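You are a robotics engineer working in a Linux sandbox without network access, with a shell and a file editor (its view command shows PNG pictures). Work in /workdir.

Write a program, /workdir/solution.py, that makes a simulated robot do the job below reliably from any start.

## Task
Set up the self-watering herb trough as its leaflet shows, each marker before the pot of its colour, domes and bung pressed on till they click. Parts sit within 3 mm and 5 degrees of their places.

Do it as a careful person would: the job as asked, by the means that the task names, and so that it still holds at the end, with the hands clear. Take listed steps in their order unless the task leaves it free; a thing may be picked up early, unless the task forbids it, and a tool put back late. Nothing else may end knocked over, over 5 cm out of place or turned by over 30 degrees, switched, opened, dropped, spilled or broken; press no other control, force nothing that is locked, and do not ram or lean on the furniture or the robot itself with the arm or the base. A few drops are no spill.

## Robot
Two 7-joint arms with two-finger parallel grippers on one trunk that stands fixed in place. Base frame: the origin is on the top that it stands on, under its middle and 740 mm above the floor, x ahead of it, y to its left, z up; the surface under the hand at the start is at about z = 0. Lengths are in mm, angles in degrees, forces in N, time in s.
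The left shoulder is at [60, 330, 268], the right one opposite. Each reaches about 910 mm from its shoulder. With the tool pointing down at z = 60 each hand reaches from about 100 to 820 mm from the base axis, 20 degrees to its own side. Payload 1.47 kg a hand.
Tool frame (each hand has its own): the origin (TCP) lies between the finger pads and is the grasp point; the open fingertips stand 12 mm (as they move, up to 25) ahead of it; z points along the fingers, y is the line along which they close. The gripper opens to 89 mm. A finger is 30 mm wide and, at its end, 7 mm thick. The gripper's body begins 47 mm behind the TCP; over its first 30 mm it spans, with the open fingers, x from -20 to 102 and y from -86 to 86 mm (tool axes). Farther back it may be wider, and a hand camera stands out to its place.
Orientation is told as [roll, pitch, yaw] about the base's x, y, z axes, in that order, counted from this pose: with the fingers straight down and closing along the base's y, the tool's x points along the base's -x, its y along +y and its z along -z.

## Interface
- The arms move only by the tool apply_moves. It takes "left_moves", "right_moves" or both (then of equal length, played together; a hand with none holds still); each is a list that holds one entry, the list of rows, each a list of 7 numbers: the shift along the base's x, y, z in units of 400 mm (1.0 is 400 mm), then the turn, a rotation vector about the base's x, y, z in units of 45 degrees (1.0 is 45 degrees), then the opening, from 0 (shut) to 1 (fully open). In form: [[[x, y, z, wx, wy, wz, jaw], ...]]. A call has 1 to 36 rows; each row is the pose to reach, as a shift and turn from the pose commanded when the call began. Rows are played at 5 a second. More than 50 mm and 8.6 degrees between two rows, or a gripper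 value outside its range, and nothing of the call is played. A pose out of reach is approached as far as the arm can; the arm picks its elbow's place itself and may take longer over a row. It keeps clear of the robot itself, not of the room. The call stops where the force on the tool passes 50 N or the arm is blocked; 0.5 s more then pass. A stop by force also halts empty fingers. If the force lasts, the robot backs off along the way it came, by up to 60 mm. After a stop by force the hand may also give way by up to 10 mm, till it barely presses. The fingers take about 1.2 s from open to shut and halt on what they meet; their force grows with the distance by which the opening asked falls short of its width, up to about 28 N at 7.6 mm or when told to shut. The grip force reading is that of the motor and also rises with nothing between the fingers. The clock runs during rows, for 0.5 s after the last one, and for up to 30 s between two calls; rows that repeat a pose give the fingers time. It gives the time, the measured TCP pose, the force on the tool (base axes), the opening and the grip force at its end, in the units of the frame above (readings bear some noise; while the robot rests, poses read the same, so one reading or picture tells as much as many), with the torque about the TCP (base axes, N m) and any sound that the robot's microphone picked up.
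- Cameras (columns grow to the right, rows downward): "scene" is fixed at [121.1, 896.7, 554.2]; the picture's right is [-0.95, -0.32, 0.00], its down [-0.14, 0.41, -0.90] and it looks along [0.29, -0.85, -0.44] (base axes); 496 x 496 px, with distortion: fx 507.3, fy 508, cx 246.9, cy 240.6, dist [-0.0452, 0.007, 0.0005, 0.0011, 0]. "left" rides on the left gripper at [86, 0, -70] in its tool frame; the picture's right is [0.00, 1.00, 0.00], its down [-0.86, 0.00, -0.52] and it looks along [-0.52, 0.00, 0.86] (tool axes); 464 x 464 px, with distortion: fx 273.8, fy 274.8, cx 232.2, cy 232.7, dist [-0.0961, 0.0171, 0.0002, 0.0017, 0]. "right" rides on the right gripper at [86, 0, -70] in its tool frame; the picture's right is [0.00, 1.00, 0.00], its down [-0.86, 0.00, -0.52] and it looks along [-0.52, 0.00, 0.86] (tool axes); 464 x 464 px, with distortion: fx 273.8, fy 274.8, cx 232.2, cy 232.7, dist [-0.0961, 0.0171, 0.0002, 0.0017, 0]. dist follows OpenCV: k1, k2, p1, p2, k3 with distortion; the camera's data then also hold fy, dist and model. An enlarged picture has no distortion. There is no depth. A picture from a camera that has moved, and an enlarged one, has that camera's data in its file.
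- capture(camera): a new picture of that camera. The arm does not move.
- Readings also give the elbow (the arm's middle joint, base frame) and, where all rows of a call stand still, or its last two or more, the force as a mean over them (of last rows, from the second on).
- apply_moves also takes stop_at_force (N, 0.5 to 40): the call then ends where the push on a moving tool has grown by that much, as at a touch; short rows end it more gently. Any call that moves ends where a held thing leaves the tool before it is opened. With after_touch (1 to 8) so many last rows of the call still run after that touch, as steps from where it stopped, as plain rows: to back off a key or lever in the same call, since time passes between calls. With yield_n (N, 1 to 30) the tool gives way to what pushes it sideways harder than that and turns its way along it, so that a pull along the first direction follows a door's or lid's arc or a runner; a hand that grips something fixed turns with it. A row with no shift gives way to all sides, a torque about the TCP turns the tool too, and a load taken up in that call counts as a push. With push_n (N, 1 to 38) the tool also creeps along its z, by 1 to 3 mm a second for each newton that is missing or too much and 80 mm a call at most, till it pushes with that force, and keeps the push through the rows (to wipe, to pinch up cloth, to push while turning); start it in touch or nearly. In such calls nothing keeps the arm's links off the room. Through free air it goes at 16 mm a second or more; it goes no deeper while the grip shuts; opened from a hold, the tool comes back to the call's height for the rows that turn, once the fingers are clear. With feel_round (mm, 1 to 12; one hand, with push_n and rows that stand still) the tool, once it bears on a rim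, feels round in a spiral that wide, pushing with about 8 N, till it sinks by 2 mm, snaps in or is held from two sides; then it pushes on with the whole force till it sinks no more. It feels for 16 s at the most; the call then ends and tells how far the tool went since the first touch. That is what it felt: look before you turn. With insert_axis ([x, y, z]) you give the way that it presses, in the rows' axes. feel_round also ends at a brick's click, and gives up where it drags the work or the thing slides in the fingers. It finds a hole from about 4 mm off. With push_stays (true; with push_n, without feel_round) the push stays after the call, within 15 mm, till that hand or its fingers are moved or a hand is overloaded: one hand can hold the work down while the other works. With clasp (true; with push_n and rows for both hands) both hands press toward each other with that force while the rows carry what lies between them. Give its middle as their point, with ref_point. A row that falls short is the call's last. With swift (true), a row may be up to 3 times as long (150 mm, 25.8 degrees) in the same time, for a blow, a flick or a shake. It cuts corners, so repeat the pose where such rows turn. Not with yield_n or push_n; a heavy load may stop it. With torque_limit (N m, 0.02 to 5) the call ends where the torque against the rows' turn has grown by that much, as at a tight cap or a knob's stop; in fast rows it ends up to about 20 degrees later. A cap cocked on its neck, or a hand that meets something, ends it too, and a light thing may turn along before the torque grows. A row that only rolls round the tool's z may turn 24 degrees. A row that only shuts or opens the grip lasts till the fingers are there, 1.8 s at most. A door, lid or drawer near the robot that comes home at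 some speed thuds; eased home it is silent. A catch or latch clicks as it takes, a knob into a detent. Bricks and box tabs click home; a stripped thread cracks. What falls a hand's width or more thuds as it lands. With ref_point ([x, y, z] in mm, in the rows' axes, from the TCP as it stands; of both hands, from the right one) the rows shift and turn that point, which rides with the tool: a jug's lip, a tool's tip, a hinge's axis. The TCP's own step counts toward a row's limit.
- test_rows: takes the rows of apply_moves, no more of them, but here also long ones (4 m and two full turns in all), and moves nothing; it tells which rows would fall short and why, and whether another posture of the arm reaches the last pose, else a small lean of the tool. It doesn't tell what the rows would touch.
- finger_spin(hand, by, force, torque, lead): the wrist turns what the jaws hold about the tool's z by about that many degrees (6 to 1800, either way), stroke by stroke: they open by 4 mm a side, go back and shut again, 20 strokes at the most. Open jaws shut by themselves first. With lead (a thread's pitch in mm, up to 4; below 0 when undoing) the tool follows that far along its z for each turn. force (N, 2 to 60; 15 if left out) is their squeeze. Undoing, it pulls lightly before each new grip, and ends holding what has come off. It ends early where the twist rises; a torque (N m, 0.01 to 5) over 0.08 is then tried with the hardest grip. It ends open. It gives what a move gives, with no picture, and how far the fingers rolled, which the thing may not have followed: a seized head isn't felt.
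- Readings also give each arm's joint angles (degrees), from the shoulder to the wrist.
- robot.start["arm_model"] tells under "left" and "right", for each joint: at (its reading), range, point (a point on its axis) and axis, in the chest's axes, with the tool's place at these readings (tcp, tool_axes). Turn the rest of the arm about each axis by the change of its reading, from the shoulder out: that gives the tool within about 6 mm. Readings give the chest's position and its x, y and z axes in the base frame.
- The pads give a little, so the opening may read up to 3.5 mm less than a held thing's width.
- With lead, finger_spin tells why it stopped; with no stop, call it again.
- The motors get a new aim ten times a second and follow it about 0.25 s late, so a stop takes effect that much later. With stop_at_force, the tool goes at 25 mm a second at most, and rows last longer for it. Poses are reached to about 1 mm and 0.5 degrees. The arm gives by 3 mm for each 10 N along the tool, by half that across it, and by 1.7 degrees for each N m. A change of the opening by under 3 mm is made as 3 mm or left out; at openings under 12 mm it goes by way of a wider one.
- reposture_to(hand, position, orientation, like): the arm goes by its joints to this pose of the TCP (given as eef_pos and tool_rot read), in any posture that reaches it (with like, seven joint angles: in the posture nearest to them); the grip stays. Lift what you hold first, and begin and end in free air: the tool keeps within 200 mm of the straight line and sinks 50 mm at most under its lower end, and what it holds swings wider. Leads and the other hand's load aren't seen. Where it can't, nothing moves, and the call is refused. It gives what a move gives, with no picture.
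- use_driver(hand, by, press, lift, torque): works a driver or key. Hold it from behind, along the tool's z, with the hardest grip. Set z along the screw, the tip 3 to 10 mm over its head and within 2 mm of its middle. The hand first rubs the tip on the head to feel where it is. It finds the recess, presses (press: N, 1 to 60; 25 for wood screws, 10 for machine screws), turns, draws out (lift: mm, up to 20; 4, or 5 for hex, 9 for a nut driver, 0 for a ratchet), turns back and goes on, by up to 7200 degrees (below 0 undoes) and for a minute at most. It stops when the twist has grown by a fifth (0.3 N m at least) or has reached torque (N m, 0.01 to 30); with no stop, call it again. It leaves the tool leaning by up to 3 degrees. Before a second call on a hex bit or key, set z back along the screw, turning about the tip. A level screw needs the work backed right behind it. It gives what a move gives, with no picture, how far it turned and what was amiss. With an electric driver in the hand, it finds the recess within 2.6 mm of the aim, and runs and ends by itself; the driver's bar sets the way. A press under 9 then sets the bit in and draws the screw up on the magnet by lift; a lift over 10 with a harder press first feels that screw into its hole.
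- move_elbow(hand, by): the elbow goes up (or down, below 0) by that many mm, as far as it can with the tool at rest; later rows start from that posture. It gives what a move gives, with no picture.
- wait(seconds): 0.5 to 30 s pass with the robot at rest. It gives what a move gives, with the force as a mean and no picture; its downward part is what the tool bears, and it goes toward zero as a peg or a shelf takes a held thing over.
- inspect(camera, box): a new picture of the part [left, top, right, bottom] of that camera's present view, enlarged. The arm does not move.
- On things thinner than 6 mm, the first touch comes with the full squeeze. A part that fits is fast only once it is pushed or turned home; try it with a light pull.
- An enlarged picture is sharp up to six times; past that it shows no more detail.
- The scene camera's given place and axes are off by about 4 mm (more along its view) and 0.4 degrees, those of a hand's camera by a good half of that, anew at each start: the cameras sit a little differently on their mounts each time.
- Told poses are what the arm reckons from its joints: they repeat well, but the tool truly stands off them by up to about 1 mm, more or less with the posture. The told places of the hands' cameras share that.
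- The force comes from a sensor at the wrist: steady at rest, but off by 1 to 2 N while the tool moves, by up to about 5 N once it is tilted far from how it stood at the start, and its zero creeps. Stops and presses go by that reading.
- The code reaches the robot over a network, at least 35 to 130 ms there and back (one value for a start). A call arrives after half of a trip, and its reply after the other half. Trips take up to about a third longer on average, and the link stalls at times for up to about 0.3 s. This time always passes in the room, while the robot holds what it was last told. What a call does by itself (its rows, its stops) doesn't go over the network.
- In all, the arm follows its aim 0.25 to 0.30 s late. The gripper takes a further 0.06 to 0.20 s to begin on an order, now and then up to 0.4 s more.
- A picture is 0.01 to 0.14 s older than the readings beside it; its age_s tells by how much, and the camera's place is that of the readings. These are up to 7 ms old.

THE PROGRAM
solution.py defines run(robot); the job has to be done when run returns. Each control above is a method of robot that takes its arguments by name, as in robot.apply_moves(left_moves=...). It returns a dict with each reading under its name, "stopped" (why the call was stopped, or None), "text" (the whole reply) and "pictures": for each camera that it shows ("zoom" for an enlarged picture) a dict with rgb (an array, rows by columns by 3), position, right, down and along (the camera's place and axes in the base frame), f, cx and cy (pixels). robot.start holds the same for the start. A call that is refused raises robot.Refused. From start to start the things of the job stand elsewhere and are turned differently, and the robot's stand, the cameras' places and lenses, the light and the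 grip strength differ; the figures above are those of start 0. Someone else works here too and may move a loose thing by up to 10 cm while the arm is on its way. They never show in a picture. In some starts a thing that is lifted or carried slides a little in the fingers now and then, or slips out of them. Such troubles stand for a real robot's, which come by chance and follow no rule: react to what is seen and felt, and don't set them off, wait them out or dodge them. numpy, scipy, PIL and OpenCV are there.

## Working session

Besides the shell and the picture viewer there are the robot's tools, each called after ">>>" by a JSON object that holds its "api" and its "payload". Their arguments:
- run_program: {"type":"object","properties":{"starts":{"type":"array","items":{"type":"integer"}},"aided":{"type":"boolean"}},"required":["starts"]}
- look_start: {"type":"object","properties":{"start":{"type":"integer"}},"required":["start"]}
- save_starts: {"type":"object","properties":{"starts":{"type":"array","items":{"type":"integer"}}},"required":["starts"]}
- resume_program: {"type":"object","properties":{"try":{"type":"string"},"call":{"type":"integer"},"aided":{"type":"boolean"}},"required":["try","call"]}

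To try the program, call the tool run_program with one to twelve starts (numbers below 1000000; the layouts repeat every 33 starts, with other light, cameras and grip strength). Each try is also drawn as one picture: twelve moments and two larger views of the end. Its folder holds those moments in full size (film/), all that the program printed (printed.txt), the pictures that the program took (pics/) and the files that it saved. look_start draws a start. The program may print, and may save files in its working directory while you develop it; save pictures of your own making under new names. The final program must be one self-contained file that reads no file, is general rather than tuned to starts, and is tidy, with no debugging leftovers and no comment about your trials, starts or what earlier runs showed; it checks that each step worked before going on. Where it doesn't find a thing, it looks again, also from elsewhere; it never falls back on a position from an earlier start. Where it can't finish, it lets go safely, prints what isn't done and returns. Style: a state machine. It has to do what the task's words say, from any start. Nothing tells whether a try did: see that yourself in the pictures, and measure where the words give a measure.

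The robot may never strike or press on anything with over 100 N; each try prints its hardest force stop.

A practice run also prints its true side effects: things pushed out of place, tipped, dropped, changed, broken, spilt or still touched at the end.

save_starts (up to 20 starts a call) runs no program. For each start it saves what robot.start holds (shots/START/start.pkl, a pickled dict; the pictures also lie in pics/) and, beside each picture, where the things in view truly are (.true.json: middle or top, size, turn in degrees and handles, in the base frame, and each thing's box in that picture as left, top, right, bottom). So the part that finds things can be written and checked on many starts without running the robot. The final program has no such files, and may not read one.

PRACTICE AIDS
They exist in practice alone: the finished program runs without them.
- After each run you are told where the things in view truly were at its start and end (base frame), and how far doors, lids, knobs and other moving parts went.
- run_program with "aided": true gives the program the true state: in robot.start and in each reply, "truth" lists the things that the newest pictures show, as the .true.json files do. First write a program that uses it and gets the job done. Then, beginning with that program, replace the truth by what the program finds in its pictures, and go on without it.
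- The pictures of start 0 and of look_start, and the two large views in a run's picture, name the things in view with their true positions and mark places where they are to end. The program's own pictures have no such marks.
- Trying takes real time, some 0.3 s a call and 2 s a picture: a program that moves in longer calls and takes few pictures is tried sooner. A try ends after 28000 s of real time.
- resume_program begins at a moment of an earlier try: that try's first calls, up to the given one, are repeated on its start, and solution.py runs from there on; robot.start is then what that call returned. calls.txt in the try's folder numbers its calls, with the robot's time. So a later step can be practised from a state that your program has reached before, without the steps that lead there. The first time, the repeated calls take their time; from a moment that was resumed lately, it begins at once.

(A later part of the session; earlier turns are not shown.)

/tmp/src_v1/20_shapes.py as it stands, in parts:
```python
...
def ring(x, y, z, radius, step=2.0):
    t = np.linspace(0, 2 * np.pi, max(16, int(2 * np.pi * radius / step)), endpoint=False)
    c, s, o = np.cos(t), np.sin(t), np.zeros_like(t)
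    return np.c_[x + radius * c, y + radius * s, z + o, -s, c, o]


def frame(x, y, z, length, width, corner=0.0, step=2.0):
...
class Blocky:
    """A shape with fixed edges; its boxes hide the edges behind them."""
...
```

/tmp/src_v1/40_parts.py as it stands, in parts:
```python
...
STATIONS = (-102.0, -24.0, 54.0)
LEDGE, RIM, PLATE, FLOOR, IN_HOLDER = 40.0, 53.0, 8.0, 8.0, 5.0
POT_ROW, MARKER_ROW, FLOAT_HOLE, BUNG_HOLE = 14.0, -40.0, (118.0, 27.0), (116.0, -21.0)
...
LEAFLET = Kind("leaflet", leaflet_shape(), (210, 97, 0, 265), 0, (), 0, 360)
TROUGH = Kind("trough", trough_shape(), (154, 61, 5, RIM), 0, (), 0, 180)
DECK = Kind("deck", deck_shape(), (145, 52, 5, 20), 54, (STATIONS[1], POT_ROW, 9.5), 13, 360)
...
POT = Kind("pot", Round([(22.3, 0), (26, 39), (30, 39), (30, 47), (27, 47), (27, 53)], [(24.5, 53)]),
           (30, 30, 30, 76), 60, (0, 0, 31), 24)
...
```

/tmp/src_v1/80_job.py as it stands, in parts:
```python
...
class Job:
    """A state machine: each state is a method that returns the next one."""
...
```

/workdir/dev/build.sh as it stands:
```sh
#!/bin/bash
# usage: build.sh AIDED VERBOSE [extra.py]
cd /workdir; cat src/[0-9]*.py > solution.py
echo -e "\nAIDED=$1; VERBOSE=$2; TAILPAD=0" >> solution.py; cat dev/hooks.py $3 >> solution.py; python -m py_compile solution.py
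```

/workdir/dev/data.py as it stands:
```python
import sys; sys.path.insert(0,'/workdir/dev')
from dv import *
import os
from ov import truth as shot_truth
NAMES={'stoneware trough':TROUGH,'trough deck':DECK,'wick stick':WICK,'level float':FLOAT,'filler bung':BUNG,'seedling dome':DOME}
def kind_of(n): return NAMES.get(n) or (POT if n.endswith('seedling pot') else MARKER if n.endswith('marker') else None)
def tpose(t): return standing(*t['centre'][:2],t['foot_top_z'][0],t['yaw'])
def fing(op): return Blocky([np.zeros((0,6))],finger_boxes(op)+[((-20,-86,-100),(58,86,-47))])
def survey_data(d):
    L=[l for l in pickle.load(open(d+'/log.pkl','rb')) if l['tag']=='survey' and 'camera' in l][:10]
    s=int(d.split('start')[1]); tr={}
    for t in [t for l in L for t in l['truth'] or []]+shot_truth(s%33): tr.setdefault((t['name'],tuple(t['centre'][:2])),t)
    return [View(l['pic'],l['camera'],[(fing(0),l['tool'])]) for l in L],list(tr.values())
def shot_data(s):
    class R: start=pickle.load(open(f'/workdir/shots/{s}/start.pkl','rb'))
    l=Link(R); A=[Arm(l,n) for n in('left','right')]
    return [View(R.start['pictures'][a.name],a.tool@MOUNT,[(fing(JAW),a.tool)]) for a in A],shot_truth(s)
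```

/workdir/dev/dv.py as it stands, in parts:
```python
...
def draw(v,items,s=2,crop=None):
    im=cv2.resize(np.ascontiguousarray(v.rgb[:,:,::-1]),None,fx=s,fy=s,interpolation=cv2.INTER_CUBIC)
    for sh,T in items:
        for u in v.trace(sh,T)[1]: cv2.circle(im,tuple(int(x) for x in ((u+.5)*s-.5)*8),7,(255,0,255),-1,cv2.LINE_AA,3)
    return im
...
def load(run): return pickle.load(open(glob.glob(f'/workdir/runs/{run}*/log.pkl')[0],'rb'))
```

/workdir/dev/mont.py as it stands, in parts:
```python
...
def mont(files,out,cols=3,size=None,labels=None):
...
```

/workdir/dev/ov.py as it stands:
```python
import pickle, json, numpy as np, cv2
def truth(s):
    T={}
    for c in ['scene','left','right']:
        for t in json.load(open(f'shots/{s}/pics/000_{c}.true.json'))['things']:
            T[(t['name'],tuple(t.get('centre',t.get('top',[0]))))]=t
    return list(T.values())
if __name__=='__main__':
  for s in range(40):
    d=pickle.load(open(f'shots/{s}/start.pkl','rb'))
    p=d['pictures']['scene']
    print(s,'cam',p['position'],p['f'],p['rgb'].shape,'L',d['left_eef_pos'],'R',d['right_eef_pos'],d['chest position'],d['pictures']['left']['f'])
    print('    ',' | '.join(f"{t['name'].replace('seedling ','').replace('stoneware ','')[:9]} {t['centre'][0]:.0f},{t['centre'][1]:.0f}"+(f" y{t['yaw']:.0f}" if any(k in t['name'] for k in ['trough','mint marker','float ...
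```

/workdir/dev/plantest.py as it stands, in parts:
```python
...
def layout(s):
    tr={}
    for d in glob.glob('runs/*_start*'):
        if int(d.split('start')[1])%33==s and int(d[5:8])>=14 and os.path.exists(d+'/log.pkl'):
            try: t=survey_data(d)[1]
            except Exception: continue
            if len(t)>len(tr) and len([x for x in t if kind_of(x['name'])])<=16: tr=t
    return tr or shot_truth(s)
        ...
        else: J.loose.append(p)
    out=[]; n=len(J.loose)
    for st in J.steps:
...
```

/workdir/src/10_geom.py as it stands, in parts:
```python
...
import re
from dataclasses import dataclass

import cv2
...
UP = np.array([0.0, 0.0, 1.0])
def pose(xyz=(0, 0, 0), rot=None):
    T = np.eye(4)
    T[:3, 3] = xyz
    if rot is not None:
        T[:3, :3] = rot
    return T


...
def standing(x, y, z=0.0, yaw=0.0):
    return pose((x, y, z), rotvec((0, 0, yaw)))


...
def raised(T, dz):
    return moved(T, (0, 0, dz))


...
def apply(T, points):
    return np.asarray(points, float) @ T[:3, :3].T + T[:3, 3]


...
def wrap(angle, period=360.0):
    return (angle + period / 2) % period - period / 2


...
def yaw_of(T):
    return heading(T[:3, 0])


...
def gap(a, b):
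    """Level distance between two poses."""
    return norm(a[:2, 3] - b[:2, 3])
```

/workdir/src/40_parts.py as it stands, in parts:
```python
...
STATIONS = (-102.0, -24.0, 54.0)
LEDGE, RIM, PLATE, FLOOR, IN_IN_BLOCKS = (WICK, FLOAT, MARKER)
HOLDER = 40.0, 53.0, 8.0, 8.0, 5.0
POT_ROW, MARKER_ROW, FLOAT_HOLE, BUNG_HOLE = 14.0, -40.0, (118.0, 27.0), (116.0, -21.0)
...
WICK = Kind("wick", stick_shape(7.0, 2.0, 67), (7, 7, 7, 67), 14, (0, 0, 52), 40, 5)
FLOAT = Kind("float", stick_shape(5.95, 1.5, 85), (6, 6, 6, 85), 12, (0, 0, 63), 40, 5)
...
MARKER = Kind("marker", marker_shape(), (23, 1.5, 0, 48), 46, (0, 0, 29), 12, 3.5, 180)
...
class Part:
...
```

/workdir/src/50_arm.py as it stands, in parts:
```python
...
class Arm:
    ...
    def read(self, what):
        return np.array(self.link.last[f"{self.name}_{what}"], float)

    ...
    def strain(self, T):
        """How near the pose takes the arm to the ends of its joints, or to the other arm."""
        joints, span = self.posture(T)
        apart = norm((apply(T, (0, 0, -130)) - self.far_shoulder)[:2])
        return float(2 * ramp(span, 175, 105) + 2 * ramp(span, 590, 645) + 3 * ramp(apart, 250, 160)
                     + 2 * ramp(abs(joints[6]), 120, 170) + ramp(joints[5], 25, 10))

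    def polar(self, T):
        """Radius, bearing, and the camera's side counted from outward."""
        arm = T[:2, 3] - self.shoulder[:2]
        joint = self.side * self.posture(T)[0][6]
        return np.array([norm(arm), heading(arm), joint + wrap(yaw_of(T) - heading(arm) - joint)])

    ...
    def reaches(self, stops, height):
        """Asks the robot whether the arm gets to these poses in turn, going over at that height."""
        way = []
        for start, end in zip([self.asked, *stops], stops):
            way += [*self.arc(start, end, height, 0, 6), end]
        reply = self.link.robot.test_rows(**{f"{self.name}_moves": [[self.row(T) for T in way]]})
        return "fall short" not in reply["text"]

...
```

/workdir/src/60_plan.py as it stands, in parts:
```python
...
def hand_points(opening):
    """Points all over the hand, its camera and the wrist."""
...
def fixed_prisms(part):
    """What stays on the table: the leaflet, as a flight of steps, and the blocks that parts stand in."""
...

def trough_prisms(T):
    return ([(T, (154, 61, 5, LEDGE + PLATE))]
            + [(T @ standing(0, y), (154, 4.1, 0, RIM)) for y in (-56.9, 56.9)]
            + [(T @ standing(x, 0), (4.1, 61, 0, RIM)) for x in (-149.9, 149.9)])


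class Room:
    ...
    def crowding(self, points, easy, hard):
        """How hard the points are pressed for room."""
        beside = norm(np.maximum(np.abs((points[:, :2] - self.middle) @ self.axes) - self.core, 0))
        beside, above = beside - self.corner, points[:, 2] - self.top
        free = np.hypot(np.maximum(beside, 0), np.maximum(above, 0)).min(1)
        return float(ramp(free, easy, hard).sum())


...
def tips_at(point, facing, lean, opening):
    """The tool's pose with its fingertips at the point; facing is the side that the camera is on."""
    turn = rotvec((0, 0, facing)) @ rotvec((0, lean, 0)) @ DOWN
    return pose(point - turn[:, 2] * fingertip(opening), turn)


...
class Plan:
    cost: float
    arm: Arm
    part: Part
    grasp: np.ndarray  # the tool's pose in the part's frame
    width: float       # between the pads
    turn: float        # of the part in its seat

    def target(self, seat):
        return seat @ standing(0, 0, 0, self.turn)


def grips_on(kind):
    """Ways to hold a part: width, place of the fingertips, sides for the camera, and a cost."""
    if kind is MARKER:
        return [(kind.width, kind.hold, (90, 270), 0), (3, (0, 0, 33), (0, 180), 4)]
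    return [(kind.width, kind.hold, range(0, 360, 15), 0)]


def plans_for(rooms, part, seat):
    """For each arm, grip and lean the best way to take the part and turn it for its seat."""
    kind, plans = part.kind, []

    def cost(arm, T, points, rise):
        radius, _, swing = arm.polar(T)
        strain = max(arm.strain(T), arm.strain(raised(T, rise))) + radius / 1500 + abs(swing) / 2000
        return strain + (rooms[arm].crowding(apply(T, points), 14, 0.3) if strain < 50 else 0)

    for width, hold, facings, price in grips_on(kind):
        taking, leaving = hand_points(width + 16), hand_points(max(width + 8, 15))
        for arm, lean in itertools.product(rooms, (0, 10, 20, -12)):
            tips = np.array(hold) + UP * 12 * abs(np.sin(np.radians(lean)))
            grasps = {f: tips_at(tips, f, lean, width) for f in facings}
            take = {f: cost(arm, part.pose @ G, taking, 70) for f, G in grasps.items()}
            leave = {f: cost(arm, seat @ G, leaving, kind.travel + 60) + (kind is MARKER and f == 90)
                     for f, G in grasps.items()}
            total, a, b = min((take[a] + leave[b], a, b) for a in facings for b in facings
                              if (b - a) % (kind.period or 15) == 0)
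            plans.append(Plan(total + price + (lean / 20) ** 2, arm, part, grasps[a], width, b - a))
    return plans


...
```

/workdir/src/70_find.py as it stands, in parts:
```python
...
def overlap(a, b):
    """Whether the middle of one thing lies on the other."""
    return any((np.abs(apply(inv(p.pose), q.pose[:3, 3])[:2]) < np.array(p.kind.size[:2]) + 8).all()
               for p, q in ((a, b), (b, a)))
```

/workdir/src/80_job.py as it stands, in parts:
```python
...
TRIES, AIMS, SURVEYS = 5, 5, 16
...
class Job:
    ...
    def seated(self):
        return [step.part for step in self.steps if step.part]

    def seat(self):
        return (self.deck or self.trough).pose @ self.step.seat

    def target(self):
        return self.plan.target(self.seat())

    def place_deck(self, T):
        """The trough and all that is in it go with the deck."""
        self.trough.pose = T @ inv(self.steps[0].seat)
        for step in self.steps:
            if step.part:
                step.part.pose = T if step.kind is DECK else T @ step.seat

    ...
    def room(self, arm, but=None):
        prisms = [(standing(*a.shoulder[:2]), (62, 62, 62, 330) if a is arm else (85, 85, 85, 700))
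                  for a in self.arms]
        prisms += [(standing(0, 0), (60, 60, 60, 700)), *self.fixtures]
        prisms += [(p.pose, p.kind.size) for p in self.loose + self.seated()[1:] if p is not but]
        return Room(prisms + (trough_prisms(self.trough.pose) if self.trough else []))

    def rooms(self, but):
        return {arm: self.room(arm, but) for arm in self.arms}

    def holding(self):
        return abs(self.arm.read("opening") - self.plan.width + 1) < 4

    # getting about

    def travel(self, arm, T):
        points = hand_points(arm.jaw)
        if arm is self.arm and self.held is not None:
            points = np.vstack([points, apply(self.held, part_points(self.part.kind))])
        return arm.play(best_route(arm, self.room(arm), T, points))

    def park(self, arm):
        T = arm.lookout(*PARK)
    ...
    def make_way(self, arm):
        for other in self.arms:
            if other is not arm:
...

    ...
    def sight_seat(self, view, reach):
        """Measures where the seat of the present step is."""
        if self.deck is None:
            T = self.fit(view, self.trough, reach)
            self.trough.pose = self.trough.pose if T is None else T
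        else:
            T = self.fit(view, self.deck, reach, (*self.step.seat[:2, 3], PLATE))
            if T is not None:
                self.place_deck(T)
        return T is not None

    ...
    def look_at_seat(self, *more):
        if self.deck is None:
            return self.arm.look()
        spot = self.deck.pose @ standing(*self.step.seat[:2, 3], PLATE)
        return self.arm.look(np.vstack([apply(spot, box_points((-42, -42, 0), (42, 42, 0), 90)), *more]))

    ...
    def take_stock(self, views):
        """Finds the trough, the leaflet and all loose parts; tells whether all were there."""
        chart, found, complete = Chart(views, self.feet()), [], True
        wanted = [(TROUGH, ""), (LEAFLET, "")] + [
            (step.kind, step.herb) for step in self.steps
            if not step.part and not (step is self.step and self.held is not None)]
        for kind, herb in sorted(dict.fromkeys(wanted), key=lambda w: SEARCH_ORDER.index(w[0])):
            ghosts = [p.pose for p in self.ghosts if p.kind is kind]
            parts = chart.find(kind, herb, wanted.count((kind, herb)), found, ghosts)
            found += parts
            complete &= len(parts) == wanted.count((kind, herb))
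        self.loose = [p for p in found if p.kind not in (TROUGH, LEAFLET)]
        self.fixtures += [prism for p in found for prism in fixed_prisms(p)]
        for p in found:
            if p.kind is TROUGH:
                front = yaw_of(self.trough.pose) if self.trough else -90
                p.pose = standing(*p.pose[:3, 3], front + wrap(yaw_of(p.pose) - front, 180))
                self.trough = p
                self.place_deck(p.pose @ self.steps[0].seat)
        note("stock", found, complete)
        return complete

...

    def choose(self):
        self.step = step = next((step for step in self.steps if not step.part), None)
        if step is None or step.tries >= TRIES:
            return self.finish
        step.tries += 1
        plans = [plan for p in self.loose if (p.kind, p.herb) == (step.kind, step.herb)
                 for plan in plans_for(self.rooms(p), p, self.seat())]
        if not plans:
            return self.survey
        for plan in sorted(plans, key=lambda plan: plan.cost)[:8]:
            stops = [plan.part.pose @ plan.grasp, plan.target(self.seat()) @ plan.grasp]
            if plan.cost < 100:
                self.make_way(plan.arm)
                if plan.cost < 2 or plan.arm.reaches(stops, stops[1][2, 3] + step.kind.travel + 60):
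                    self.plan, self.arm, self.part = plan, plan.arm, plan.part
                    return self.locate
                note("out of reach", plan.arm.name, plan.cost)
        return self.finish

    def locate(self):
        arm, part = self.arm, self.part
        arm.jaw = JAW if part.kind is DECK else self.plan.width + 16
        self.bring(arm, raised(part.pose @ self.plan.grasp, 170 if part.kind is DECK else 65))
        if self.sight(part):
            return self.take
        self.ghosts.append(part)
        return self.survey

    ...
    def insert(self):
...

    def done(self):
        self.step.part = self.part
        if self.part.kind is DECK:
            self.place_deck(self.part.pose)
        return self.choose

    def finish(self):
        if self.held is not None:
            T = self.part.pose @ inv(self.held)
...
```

```bash
cd /workdir && python - <<'E'
s=open('/workdir/src/40_parts.py').read()
s=s.replace("IN_IN_BLOCKS = (WICK, FLOAT, MARKER)\nHOLDER = ","IN_HOLDER = ")
open('/workdir/src/40_parts.py','w').write(s)
E
(python dev/plantest.py $(seq 0 16) > /tmp/p1.txt & python dev/plantest.py $(seq 17 32) > /tmp/p2.txt; wait); cat /tmp/p1.txt /tmp/p2.txt
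```

```text
0 15 9 
1 14 9 
2 15 10 
3 14 9 
4 15 10 
5 15 12 
6 15 9 thyme marker r c102.7 w46 l10 210/38>192/9
7 15 9 
8 14 10 
9 15 10 
10 15 10 
11 14 8 
12 15 10 
13 15 10 
14 15 10 
15 15 9 
16 15 10 mint marker r c5.8 w46 l-12 159/96>178/161
17 15 9 
18 14 10 basil marker r c108.9 w46 l20 144/-69>666/-76
19 15 10 
20 15 10 
21 14 10 
22 15 9 
23 15 10 
24 15 10 mint marker r c107.6 w3 l20 150/1>227/54
25 15 10 
26 13 11 
27 15 9 
28 15 10 
29 15 10 
30 15 9 
31 15 9 
32 14 10 
```

```bash
cd /workdir && cat > /tmp/a.py <<'E'
import sys; sys.argv=sys.argv[:1]
exec(open('dev/plantest.py').read())
for s,herb in ((6,'thyme'),(18,'basil'),(24,'mint')):
    class R: start=pickle.load(open(f'shots/{s}/start.pkl','rb'))
    J=Job(R)
    for t in layout(s):
        T=tpose(t); n=t['name']; kind=kind_of(n)
        if 'herb trough leaflet' in n: J.fixtures+=fixed_prisms(Part(LEAFLET,T)); continue
        if kind is None: continue
        p=Part(kind,T,n.split()[0] if kind in(POT,MARKER) else ''); J.fixtures+=fixed_prisms(p)
        if kind is TROUGH: p.pose=standing(*T[:3,3],wrap(t['yaw']+90,180)-90); J.trough=p
        else: J.loose.append(p)
    for st in J.steps:
        J.step=st; c=[p for p in J.loose if (p.kind,p.herb)==(st.kind,st.herb)]
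        if not c: continue
        p=c[0]
        if st.kind is MARKER and st.herb==herb: break
        p.pose=J.seat(); J.loose.remove(p); st.part=p
    print(s,p.pose[:2,3],yaw_of(p.pose),J.seat()[:2,3],yaw_of(J.seat()))
    R_=J.rooms(p)
    for arm in J.arms:
      for width,hold,facings,price in grips_on(MARKER):
        for f in facings:
          o=[]
          for lean in (-25,-12,0,10,20,30):
            G=tips_at(np.array(hold)+UP*12*abs(np.sin(np.radians(lean))),f,lean,width); r=[]
            for T,pts,rise in((p.pose@G,hand_points(width+16),70),(J.seat()@G,hand_points(max(width+8,15)),72)):
                r.append(f"{min(99,max(arm.strain(T),arm.strain(raised(T,rise)))):.0f}+{min(99,R_[arm].crowding(apply(T,pts),14,.3)):.0f}")
            o.append(f"{'>'.join(r):12s}")
          print('  ',arm.name[0],f'{f:3d}',*o,arm.polar(p.pose@G).round(),arm.polar(J.seat()@G).round())
E
python /tmp/a.py
```

```text
6 [ 208. -475.] -96.00000000000001 [  47.39 -142.17] -167.0
   l  90 99+99>99+99  99+0>0+99    99+0>1+99    99+0>3+99    99+0>99+99   99+99>99+99  [822. -79.  73.] [484. -91.  14.]
   l 270 99+0>99+99   99+0>99+2    99+0>3+99    99+0>2+99    99+99>1+99   99+99>1+99   [ 815.  -80. -106.] [ 461.  -92. -165.]
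   l   0 4+0>1+99     99+0>1+99    99+0>1+99    99+0>2+99    99+0>1+99    99+0>1+99    [831. -80. -16.] [476. -93. -74.]
   l 180 99+0>1+99    99+0>2+99    99+0>1+99    99+0>1+99    99+0>1+99    4+0>0+99     [806. -79. 163.] [469. -90. 103.]
   r  90 99+0>99+99   99+0>99+99   1+0>99+0     0+0>99+1     0+0>99+99    0+99>2+99    [216. -43.  37.] [177.  93. 190.]
   r 270 1+0>99+99    1+0>99+1     1+0>1+99     99+0>0+99    99+0>0+99    99+0>0+99    [ 198.  -47. -139.] [200.  94.   9.]
   r   0 99+0>0+99    2+0>0+99     1+0>0+99     0+0>0+99     0+0>0+99     0+0>0+99     [215. -47. -49.] [187.  98.  95.]
   r 180 1+0>0+99     1+0>0+99     1+0>0+99     2+0>0+99     99+0>0+99    99+0>0+99    [199. -42. 126.] [191.  90. -77.]
18 [ 138. -212.] -105.00000000000001 [204.23 318.29] -89.00000000000001
   l  90 99+99>1+99   99+99>99+99  99+99>99+0   99+99>0+1    3+99>0+99    2+1>0+99     [552. -81.  66.] [156.  -4.   5.]
   l 270 2+99>99+99   99+99>99+99  99+99>99+99  99+99>99+99  99+99>0+99   99+99>2+99   [ 543.  -83. -112.] [133.  -5. 186.]
   l   0 1+99>1+99    2+99>1+99    99+99>2+99   99+99>1+99   99+99>1+99   99+99>0+99   [559. -82. -23.] [146.  -9. -80.]
   l 180 99+99>1+99   99+99>1+99   99+0>2+99    3+0>2+99     2+0>1+99     1+0>0+99     [536. -81. 156.] [144.   0.  91.]
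   r  90 99+99>99+99  99+99>99+99  99+1>99+0    99+0>3+1     1+0>2+99     0+0>99+99    [146.  52. -67.] [667.  76. -75.]
   r 270 1+0>2+99     99+0>3+99    99+1>99+99   99+99>99+99  99+99>99+99  99+99>99+99  [138.  61. 104.] [662.  78. 103.]
   r   0 99+0>99+99   3+99>99+99   99+99>99+99  99+99>99+99  2+99>99+99   1+99>3+99    [130.  55. 200.] [ 652.   77. -166.]
   r 180 1+99>3+99    99+99>99+99  99+0>99+99   1+0>99+99    0+0>99+99    0+0>99+99    [154.  58.  17.] [677.  78.  13.]
24 [ 111. -462.] -68.00000000000001 [ 245.42 -207.31] -91.0
   l  90 99+99>2+0    99+99>1+0    99+99>0+0    99+99>0+1    99+99>0+99   99+99>0+99   [790. -86. 108.] [572. -70.  69.]
   l 270 99+99>0+99   99+99>0+1    99+99>0+0    99+99>1+0    99+99>2+1    99+99>3+99   [797. -87. -71.] [ 564.  -72. -109.]
   l   0 99+99>0+99   99+99>0+99   99+0>0+99    99+0>1+99    99+0>1+99    99+0>99+99   [805. -86.  18.] [580. -71. -20.]
   l 180 99+99>4+99   99+99>2+99   99+99>2+99   99+99>1+99   99+99>1+99   99+99>1+99   [ 782.  -87. -161.] [556. -71. 160.]
   r  90 2+0>99+0     99+0>1+0     99+0>0+0     99+0>0+1     99+0>0+99    1+0>0+99     [142. -64.  86.] [232.  32. -33.]
   r 270 2+0>1+99     99+0>1+1     99+0>1+0     99+0>1+0     2+0>99+0     1+0>99+0     [142. -74. -84.] [213.  35. 144.]
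   r   0 99+99>1+99   99+99>0+99   99+0>0+99    1+0>0+99     0+0>1+99     0+0>1+99     [154. -69.   1.] [ 216.   31. -122.]
   r 180 99+0>1+99    99+99>0+99   99+99>0+99   99+99>0+99   1+99>0+99    99+99>0+99   [ 129.  -69. -179.] [230.  36.  53.]
```

```bash
cd /workdir && cat > /tmp/a.py <<'E'
import sys; sys.path.insert(0,'/workdir/dev')
from data import *
ims=[]
M=Blocky([ring(0,0,0,45),ring(0,0,40,45)]+[ring(0,0,z,28) for z in (100,150,200,250)])
for s in (34,35,39):
    V,tr=survey_data(f'runs/014_start{s}')
    for v in (V[3],V[8]): ims.append(draw(v,[(M,np.eye(4))],1))
mont(ims,'/tmp/m.png',3,464)
E
python /tmp/a.py
```

```text
(no output)
```

View /tmp/m.png

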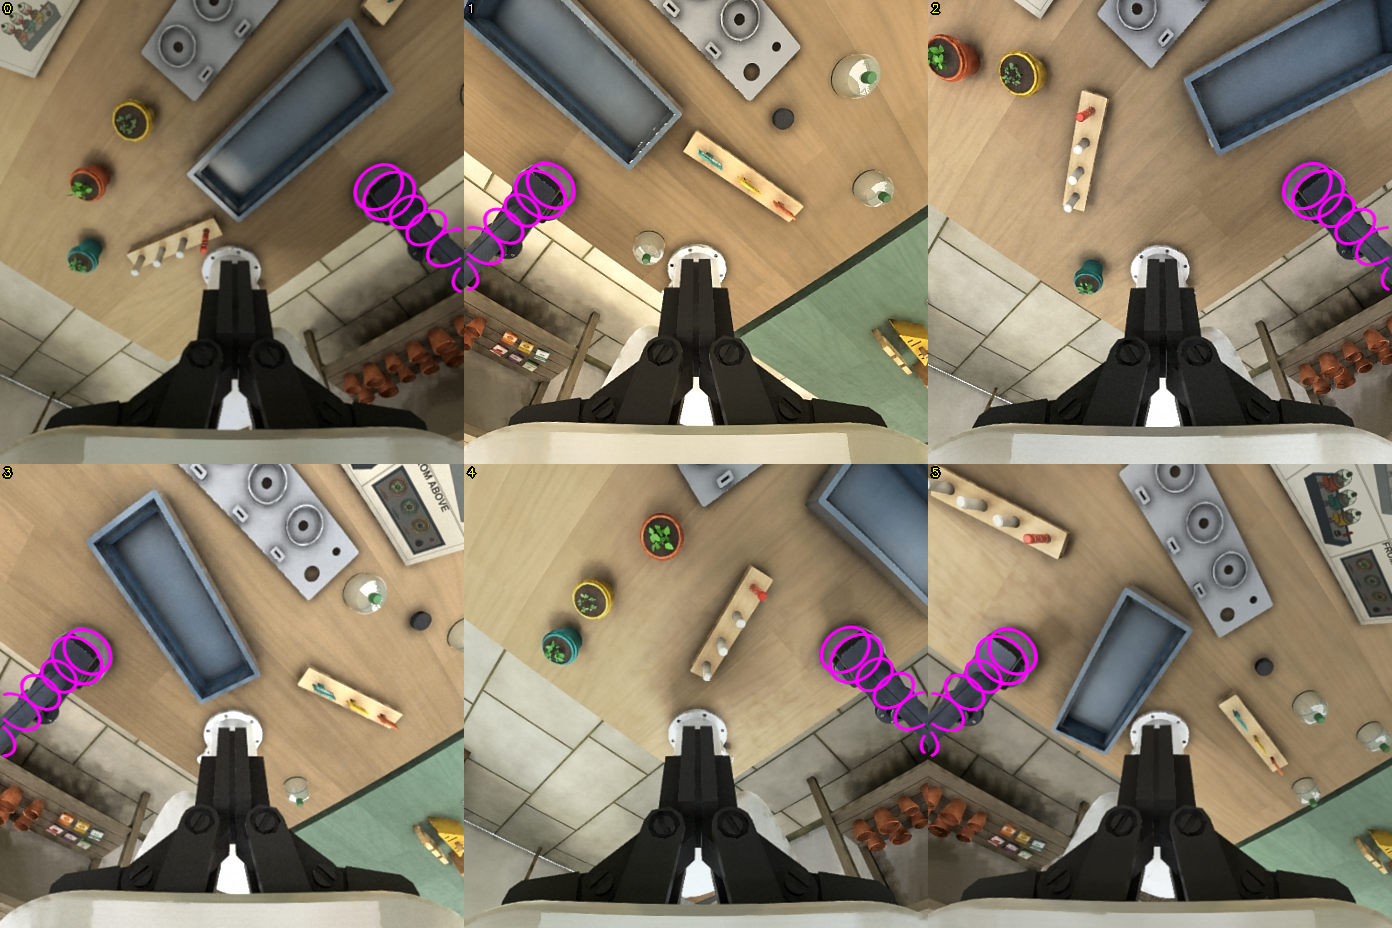

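```bash
cd /workdir && python - <<'E'
s=open('src/60_plan.py').read()
s=s.replace('''def trough_prisms(T):
    return ([(T, (154, 61, 5, LEDGE + PLATE))]
            + [(T @ standing(0, y), (154, 4.1, 0, RIM)) for y in (-56.9, 56.9)]
            + [(T @ standing(x, 0), (4.1, 61, 0, RIM)) for x in (-149.9, 149.9)])
''','''def post(xy, radius, height):
    return standing(*xy), (radius, radius, radius, height)


def prisms_of(part):
    T = part.pose
    if part.kind is TROUGH:
        return ([(T, (154, 61, 5, LEDGE + PLATE))]
                + [(T @ standing(0, y), (154, 4.1, 0, RIM)) for y in (-56.9, 56.9)]
                + [(T @ standing(x, 0), (4.1, 61, 0, RIM)) for x in (-149.9, 149.9)])
    if part.kind is POT:
        return [(T, (30, 30, 30, 53)), (T, (23, 23, 23, 76))]
    return [(T, part.kind.size)]
''')
s=s.replace('''    turn: float        # of the part in its seat

    def target(self, seat):
        return seat @ standing(0, 0, 0, self.turn)
''','''    seat: np.ndarray   # where the part goes, and how it is turned there
''')
s=s.replace('''def plans_for(rooms, part, seat):
    """For each arm, grip and lean the best way to take the part and turn it for its seat."""
    kind, plans = part.kind, []
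''','''def plans_for(rooms, part, base, seat):
    """For each arm, grip and lean the best way to bring the part to a seat in the base's frame."""
    kind, plans = part.kind, []
    leans = (0, 10, 20, -12) + ((-6, 15, 25, 30, -18, -25) if kind is MARKER else ())
''')
s=s.replace("itertools.product(rooms, (0, 10, 20, -12)):","itertools.product(rooms, leans):")
s=s.replace("cost(arm, seat @ G, leaving,","cost(arm, base @ seat @ G, leaving,")
s=s.replace('''            plans.append(Plan(total + price + (lean / 20) ** 2, arm, part, grasps[a], width, b - a))
    return plans''','''            plans.append(Plan(total + price + (lean / 20) ** 2, arm, part, grasps[a], width,
                              seat @ standing(0, 0, 0, b - a)))
    return plans''')
s=s.replace("(3, (0, 0, 33), (0, 180), 4)","(3, (0, 0, 36), (0, 180), 6)")
open('src/60_plan.py','w').write(s)

s=open('src/80_job.py').read()
s=s.replace('''    def seat(self):
        return (self.deck or self.trough).pose @ self.step.seat

    def target(self):
        return self.plan.target(self.seat())
''','''    def base(self):
        return (self.deck or self.trough).pose

    def target(self):
        return self.base() @ self.plan.seat
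''')
a=s.index('        prisms = [(standing(*a.shoulder'); b=s.index('    def rooms(')
s=s[:a]+'''        prisms = [post(arm.shoulder[:2], 62, 330), post(arm.far_shoulder[:2], 85, 700),
                  post((0, 0), 47, 70), post((0, 0), 30, 700), *self.fixtures]
        parts = [p for p in (self.trough, *self.loose, *self.seated()[1:]) if p not in (None, but)]
        return Room(prisms + [prism for p in parts for prism in prisms_of(p)])

'''+s[b:]
s=s.replace("(*self.step.seat[:2, 3], PLATE))\n            if T is not None","(*self.plan.seat[:2, 3], PLATE))\n            if T is not None")
s=s.replace("standing(*self.step.seat[:2, 3], PLATE)","standing(*self.plan.seat[:2, 3], PLATE)")
a=s.index('    def choose(self):'); b=s.index('    def locate(self):')
s=s[:a]+'''    def choose(self):
        todo = [step for step in self.steps if not step.part]
        if not todo or max(step.tries for step in todo) >= TRIES:
            return self.finish
        markers = [step for step in todo if step.kind is MARKER is todo[0].kind]
        options = [(self.plans(step), step) for step in markers or todo[:1]]
        plans, self.step = max(options, key=lambda option: option[0][0].cost if option[0] else np.inf)
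        self.step.tries += 1
        if not plans:
            return self.survey
        plans += self.relays(plans[0].part, [step.seat for step in markers if step is not self.step])
        for plan in sorted(plans, key=lambda plan: plan.cost)[:10]:
            if plan.cost < 100 and self.feasible(plan):
                self.plan, self.arm, self.part = plan, plan.arm, plan.part
                return self.locate
        return self.finish

'''+s[b:]
s=s.replace('''    # getting about
''','''    # planning

    def plans(self, step):
        return sorted((plan for p in self.loose if (p.kind, p.herb) == (step.kind, step.herb)
                       for plan in plans_for(self.rooms(p), p, self.base(), step.seat)),
                      key=lambda plan: plan.cost)

    def relays(self, part, sockets):
        """Plans that stand a marker in a free socket, to be taken anew from there."""
        rooms, plans = self.rooms(part), []
        for socket in sockets:
            waiting = Part(part.kind, self.base() @ socket)
            onward = min(plan.cost for plan in plans_for(rooms, waiting, self.base(), self.step.seat))
            plans += [replace(plan, cost=plan.cost + onward + 5)
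                      for plan in plans_for(rooms, part, self.base(), socket)]
        return plans

    def feasible(self, plan):
        self.make_way(plan.arm)
        take, leave = plan.part.pose @ plan.grasp, self.base() @ plan.seat @ plan.grasp
        return plan.cost < 2 or plan.arm.reaches([take, leave], leave[2, 3] + plan.part.kind.travel + 60)

    # getting about
''')
s=s.replace('''    def done(self):
        self.step.part = self.part
        if self.part.kind is DECK:
            self.place_deck(self.part.pose)
        return self.choose''','''    def done(self):
        if gap(self.plan.seat, self.step.seat) > 1:
            self.loose.append(self.part)
            return self.choose
        self.step.part = self.part
        if self.part.kind is DECK:
            self.place_deck(self.part.pose)
        return self.choose''')
s=s.replace('''        for kind, herb in sorted(dict.fromkeys(wanted)''','''        inside = [p for p in self.loose if p not in self.ghosts and overlap(p, self.trough)]
        for p in inside:
            wanted.remove((p.kind, p.herb))
        for kind, herb in sorted(dict.fromkeys(wanted)''')
s=s.replace("self.loose = [p for p in found if p.kind not in (TROUGH, LEAFLET)]","self.loose = inside + [p for p in found if p.kind not in (TROUGH, LEAFLET)]")
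s=s.replace("if p not in self.ghosts and overlap(p, self.trough)]","if p not in self.ghosts\n                  and self.trough and overlap(p, self.trough)]")
open('src/80_job.py','w').write(s)
s=open('src/10_geom.py').read()
s=s.replace("from dataclasses import dataclass\n","from dataclasses import dataclass, replace\n")
open('src/10_geom.py','w').write(s)
s=open('dev/plantest.py').read()
a=s.index("    out=[]; n=len")
s=s[:a]+'''    out=[]; n=len(J.loose); J.feasible=lambda p:True
    while True:
        r=J.choose().__name__; st=J.step
        if r=='survey': st.part=Part(st.kind,J.base()@st.seat); continue
        if r=='finish': break
        pl=J.plan; p=pl.part; G=pl.grasp; a=pl.arm.polar(p.pose@G); b=pl.arm.polar(J.target()@G)
        if pl.cost>4: out.append(f"{st} {pl.arm.name[0]} c{pl.cost:.1f} w{pl.width} l{np.degrees(np.arcsin(-G[2,0])):.0f} {a[0]:.0f}/{a[2]:.0f}>{b[0]:.0f}/{b[2]:.0f}"+(' RELAY' if gap(pl.seat,st.seat)>1 else ''))
        p.pose=J.target(); J.loose.remove(p); J.done()
    print(s,n,round(time.time()-t0),' | '.join(out),flush=True)
'''
open('dev/plantest.py','w').write(s)
E
(python dev/plantest.py $(seq 0 16) > /tmp/p1.txt & python dev/plantest.py $(seq 17 32) > /tmp/p2.txt; wait); cat /tmp/p1.txt /tmp/p2.txt | grep -v "set up" | awk 'NF>3'
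```

```text
16 15 10 mint marker r c4.0 w46 l15 159/-84>179/-19
18 14 13 basil marker r c6.6 w46 l20 144/-69>666/-76
24 15 13 mint marker r c5.7 w46 l20 142/-86>229/-33
```

```bash
cd /workdir; dev/build.sh 1 0
```

```text
(no output)
```

>>> {"api": "run_program", "payload": {"starts": [0,34,35], "aided": true}}

```text
start 0: the program ran to its end; ended at 584 s after 327 calls; force stops 0; side effects: none; picture: runs/015_start0/film.png
truly, at the start (base frame, mm): stoneware trough middle [341.0, 26.0, 27.0], turned -91.0 degrees; trough deck middle [480.0, 25.0, 10.0], turned -90.0 degrees; wick stick middle [181.0, 304.0, 39.0], turned -82.0 degrees; basil seedling pot middle [440.0, 335.0, 38.0], turned 117.0 degrees; basil marker middle [202.0, -347.0, 29.0], turned -78.0 degrees; wick stick middle [188.0, 254.0, 39.0], turned -82.0 degrees; mint seedling pot middle [567.0, 421.0, 38.0], turned -94.0 degrees; mint marker middle [170.0, -190.0, 29.0], turned -78.0 degrees; wick stick middle [195.0, 205.0, 39.0], turned -82.0 degrees; thyme seedling pot middle [193.0, 14.0, 38.0], turned 31.0 degrees; thyme marker middle [186.0, -268.0, 29.0], turned -78.0 degrees; level float middle [202.0, 155.0, 48.0], turned -82.0 degrees; seedling dome middle [339.0, -506.0, 32.0], turned -49.0 degrees; seedling dome middle [289.0, -384.0, 32.0], turned 27.0 degrees; seedling dome middle [568.0, -304.0, 32.0], turned -156.0 degrees; filler bung middle [425.0, -175.0, 11.0], turned -22.0 degrees
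truly, at the end (base frame, mm): stoneware trough middle [341.0, 27.0, 27.0], turned -91.0 degrees; trough deck middle [340.0, 27.0, 50.0], turned -91.0 degrees; wick stick middle [354.0, -28.0, 42.0], turned -112.0 degrees; basil seedling pot middle [357.0, 130.0, 86.0], turned 86.0 degrees; basil marker middle [300.0, 130.0, 72.0], turned 89.0 degrees; wick stick middle [355.0, 50.0, 42.0], turned -98.0 degrees; mint seedling pot middle [355.0, 51.0, 86.0], turned -169.0 degrees; mint marker middle [299.0, 52.0, 72.0], turned 89.0 degrees; wick stick middle [356.0, 129.0, 42.0], turned -55.0 degrees; thyme seedling pot middle [354.0, -27.0, 86.0], turned 16.0 degrees; thyme marker middle [298.0, -26.0, 72.0], turned 89.0 degrees; level float middle [366.0, -91.0, 51.0], turned -98.0 degrees; seedling dome middle [355.0, 51.0, 128.0], turned 42.0 degrees; seedling dome middle [357.0, 130.0, 128.0], turned 102.0 degrees; seedling dome middle [354.0, -27.0, 128.0], turned -112.0 degrees; filler bung middle [317.0, -89.0, 51.0], turned -7.0 degrees
The herb trough is set up.
|de |wi |wi |wi |fl |bu |bpo |mpo |tpo |bma |tma |mma |do [fell short] |do [fell short] |do [fell short] choose>finish real 610

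start 34: the program ran to its end; ended at 663 s after 365 calls; force stops 0; side effects: none; picture: runs/015_start34/film.png
truly, at the start (base frame, mm): stoneware trough middle [213.0, 65.0, 27.0], turned -91.0 degrees; trough deck middle [399.0, -7.0, 10.0], turned -87.0 degrees; basil seedling pot middle [383.0, 353.0, 38.0], turned -4.0 degrees; basil marker middle [283.0, -326.0, 29.0], turned -79.0 degrees; mint seedling pot middle [309.0, 500.0, 38.0], turned 163.0 degrees; mint marker middle [252.0, -169.0, 29.0], turned -79.0 degrees; wick stick middle [188.0, 334.0, 39.0], turned -110.0 degrees; thyme seedling pot middle [387.0, 215.0, 38.0], turned -64.0 degrees; thyme marker middle [267.0, -247.0, 29.0], turned -79.0 degrees; level float middle [172.0, 287.0, 48.0], turned -110.0 degrees; seedling dome middle [493.0, -236.0, 32.0], turned -129.0 degrees; seedling dome middle [424.0, -422.0, 32.0], turned 20.0 degrees; seedling dome middle [37.0, -217.0, 32.0], turned -136.0 degrees; filler bung middle [375.0, -209.0, 11.0], turned 7.0 degrees; herb trough leaflet middle [646.0, 75.0, 133.0], turned -90.0 degrees; wick block middle [197.0, 357.0, 11.0], turned -110.0 degrees
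truly, at the end (base frame, mm): stoneware trough middle [213.0, 65.0, 27.0], turned -91.0 degrees; trough deck middle [212.0, 64.0, 50.0], turned -91.0 degrees; basil seedling pot middle [228.0, 166.0, 86.0], turned -50.0 degrees; basil marker middle [173.0, 167.0, 72.0], turned 89.0 degrees; wick stick middle [227.0, 88.0, 42.0], turned 174.0 degrees; mint seedling pot middle [227.0, 87.0, 86.0], turned 87.0 degrees; mint marker middle [172.0, 89.0, 72.0], turned 89.0 degrees; wick stick middle [226.0, 10.0, 42.0], turned -171.0 degrees; thyme seedling pot middle [226.0, 11.0, 86.0], turned -110.0 degrees; thyme marker middle [171.0, 11.0, 72.0], turned 89.0 degrees; level float middle [238.0, -54.0, 51.0], turned -155.0 degrees; seedling dome middle [227.0, 87.0, 128.0], turned -70.0 degrees; seedling dome middle [228.0, 166.0, 128.0], turned 108.0 degrees; seedling dome middle [226.0, 11.0, 128.0], turned 179.0 degrees; filler bung middle [190.0, -51.0, 51.0], turned -9.0 degrees
The herb trough is set up.
|de |wi |wi |wi |fl |bu [fell short] |bpo |mpo locate>survey |mpo |tpo |bma feel insert>check_grip check_grip>carry |tma |mma slide3/1 |do [fell short] |do [fell short] |do [fell short] choose>finish real 730

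start 35: the program ran to its end; ended at 585 s after 335 calls; force stops 0; side effects: none; picture: runs/015_start35/film.png
truly, at the start (base frame, mm): stoneware trough middle [196.0, -81.0, 27.0], turned -106.0 degrees; trough deck middle [396.0, -72.0, 10.0], turned -88.0 degrees; wick stick middle [295.0, 311.0, 39.0], turned -63.0 degrees; basil seedling pot middle [559.0, 258.0, 38.0], turned 119.0 degrees; basil marker middle [321.0, -508.0, 29.0], turned -71.0 degrees; wick stick middle [318.0, 267.0, 39.0], turned -63.0 degrees; mint marker middle [269.0, -356.0, 29.0], turned -71.0 degrees; wick stick middle [341.0, 222.0, 39.0], turned -63.0 degrees; thyme seedling pot middle [467.0, 203.0, 38.0], turned 3.0 degrees; thyme marker middle [295.0, -432.0, 29.0], turned -71.0 degrees; level float middle [364.0, 178.0, 48.0], turned -63.0 degrees; seedling dome middle [54.0, -560.0, 32.0], turned -65.0 degrees; seedling dome middle [422.0, -270.0, 32.0], turned -5.0 degrees; seedling dome middle [527.0, -470.0, 32.0], turned -71.0 degrees; filler bung middle [472.0, -380.0, 11.0], turned 57.0 degrees; herb trough leaflet middle [596.0, -75.0, 133.0], turned -90.0 degrees
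truly, at the end (base frame, mm): stoneware trough middle [196.0, -81.0, 27.0], turned -106.0 degrees; trough deck middle [197.0, -82.0, 50.0], turned -106.0 degrees; wick stick middle [239.0, 13.0, 42.0], turned -110.0 degrees; basil seedling pot middle [239.0, 13.0, 86.0], turned 73.0 degrees; basil marker middle [188.0, 27.0, 72.0], turned 74.0 degrees; wick stick middle [217.0, -62.0, 42.0], turned -109.0 degrees; mint seedling pot middle [217.0, -62.0, 86.0], turned -115.0 degrees; mint marker middle [166.0, -48.0, 72.0], turned 74.0 degrees; wick stick middle [195.0, -137.0, 42.0], turned -79.0 degrees; thyme seedling pot middle [195.0, -138.0, 86.0], turned -58.0 degrees; thyme marker middle [143.0, -122.0, 72.0], turned 74.0 degrees; level float middle [189.0, -203.0, 51.0], turned -78.0 degrees; seedling dome middle [239.0, 13.0, 128.0], turned 83.0 degrees; seedling dome middle [217.0, -62.0, 128.0], turned 40.0 degrees; seedling dome middle [195.0, -138.0, 128.0], turned 1.0 degrees; filler bung middle [144.0, -187.0, 51.0], turned 71.0 degrees
The herb trough is set up.
|de feel insert>check_grip check_grip>carry |wi |wi |wi [fell short] |fl |bu [fell short] |bpo |mpo |tpo |mma feel |bma |tma feel |do |do [fell short] |do [fell short] choose>finish real 655
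```

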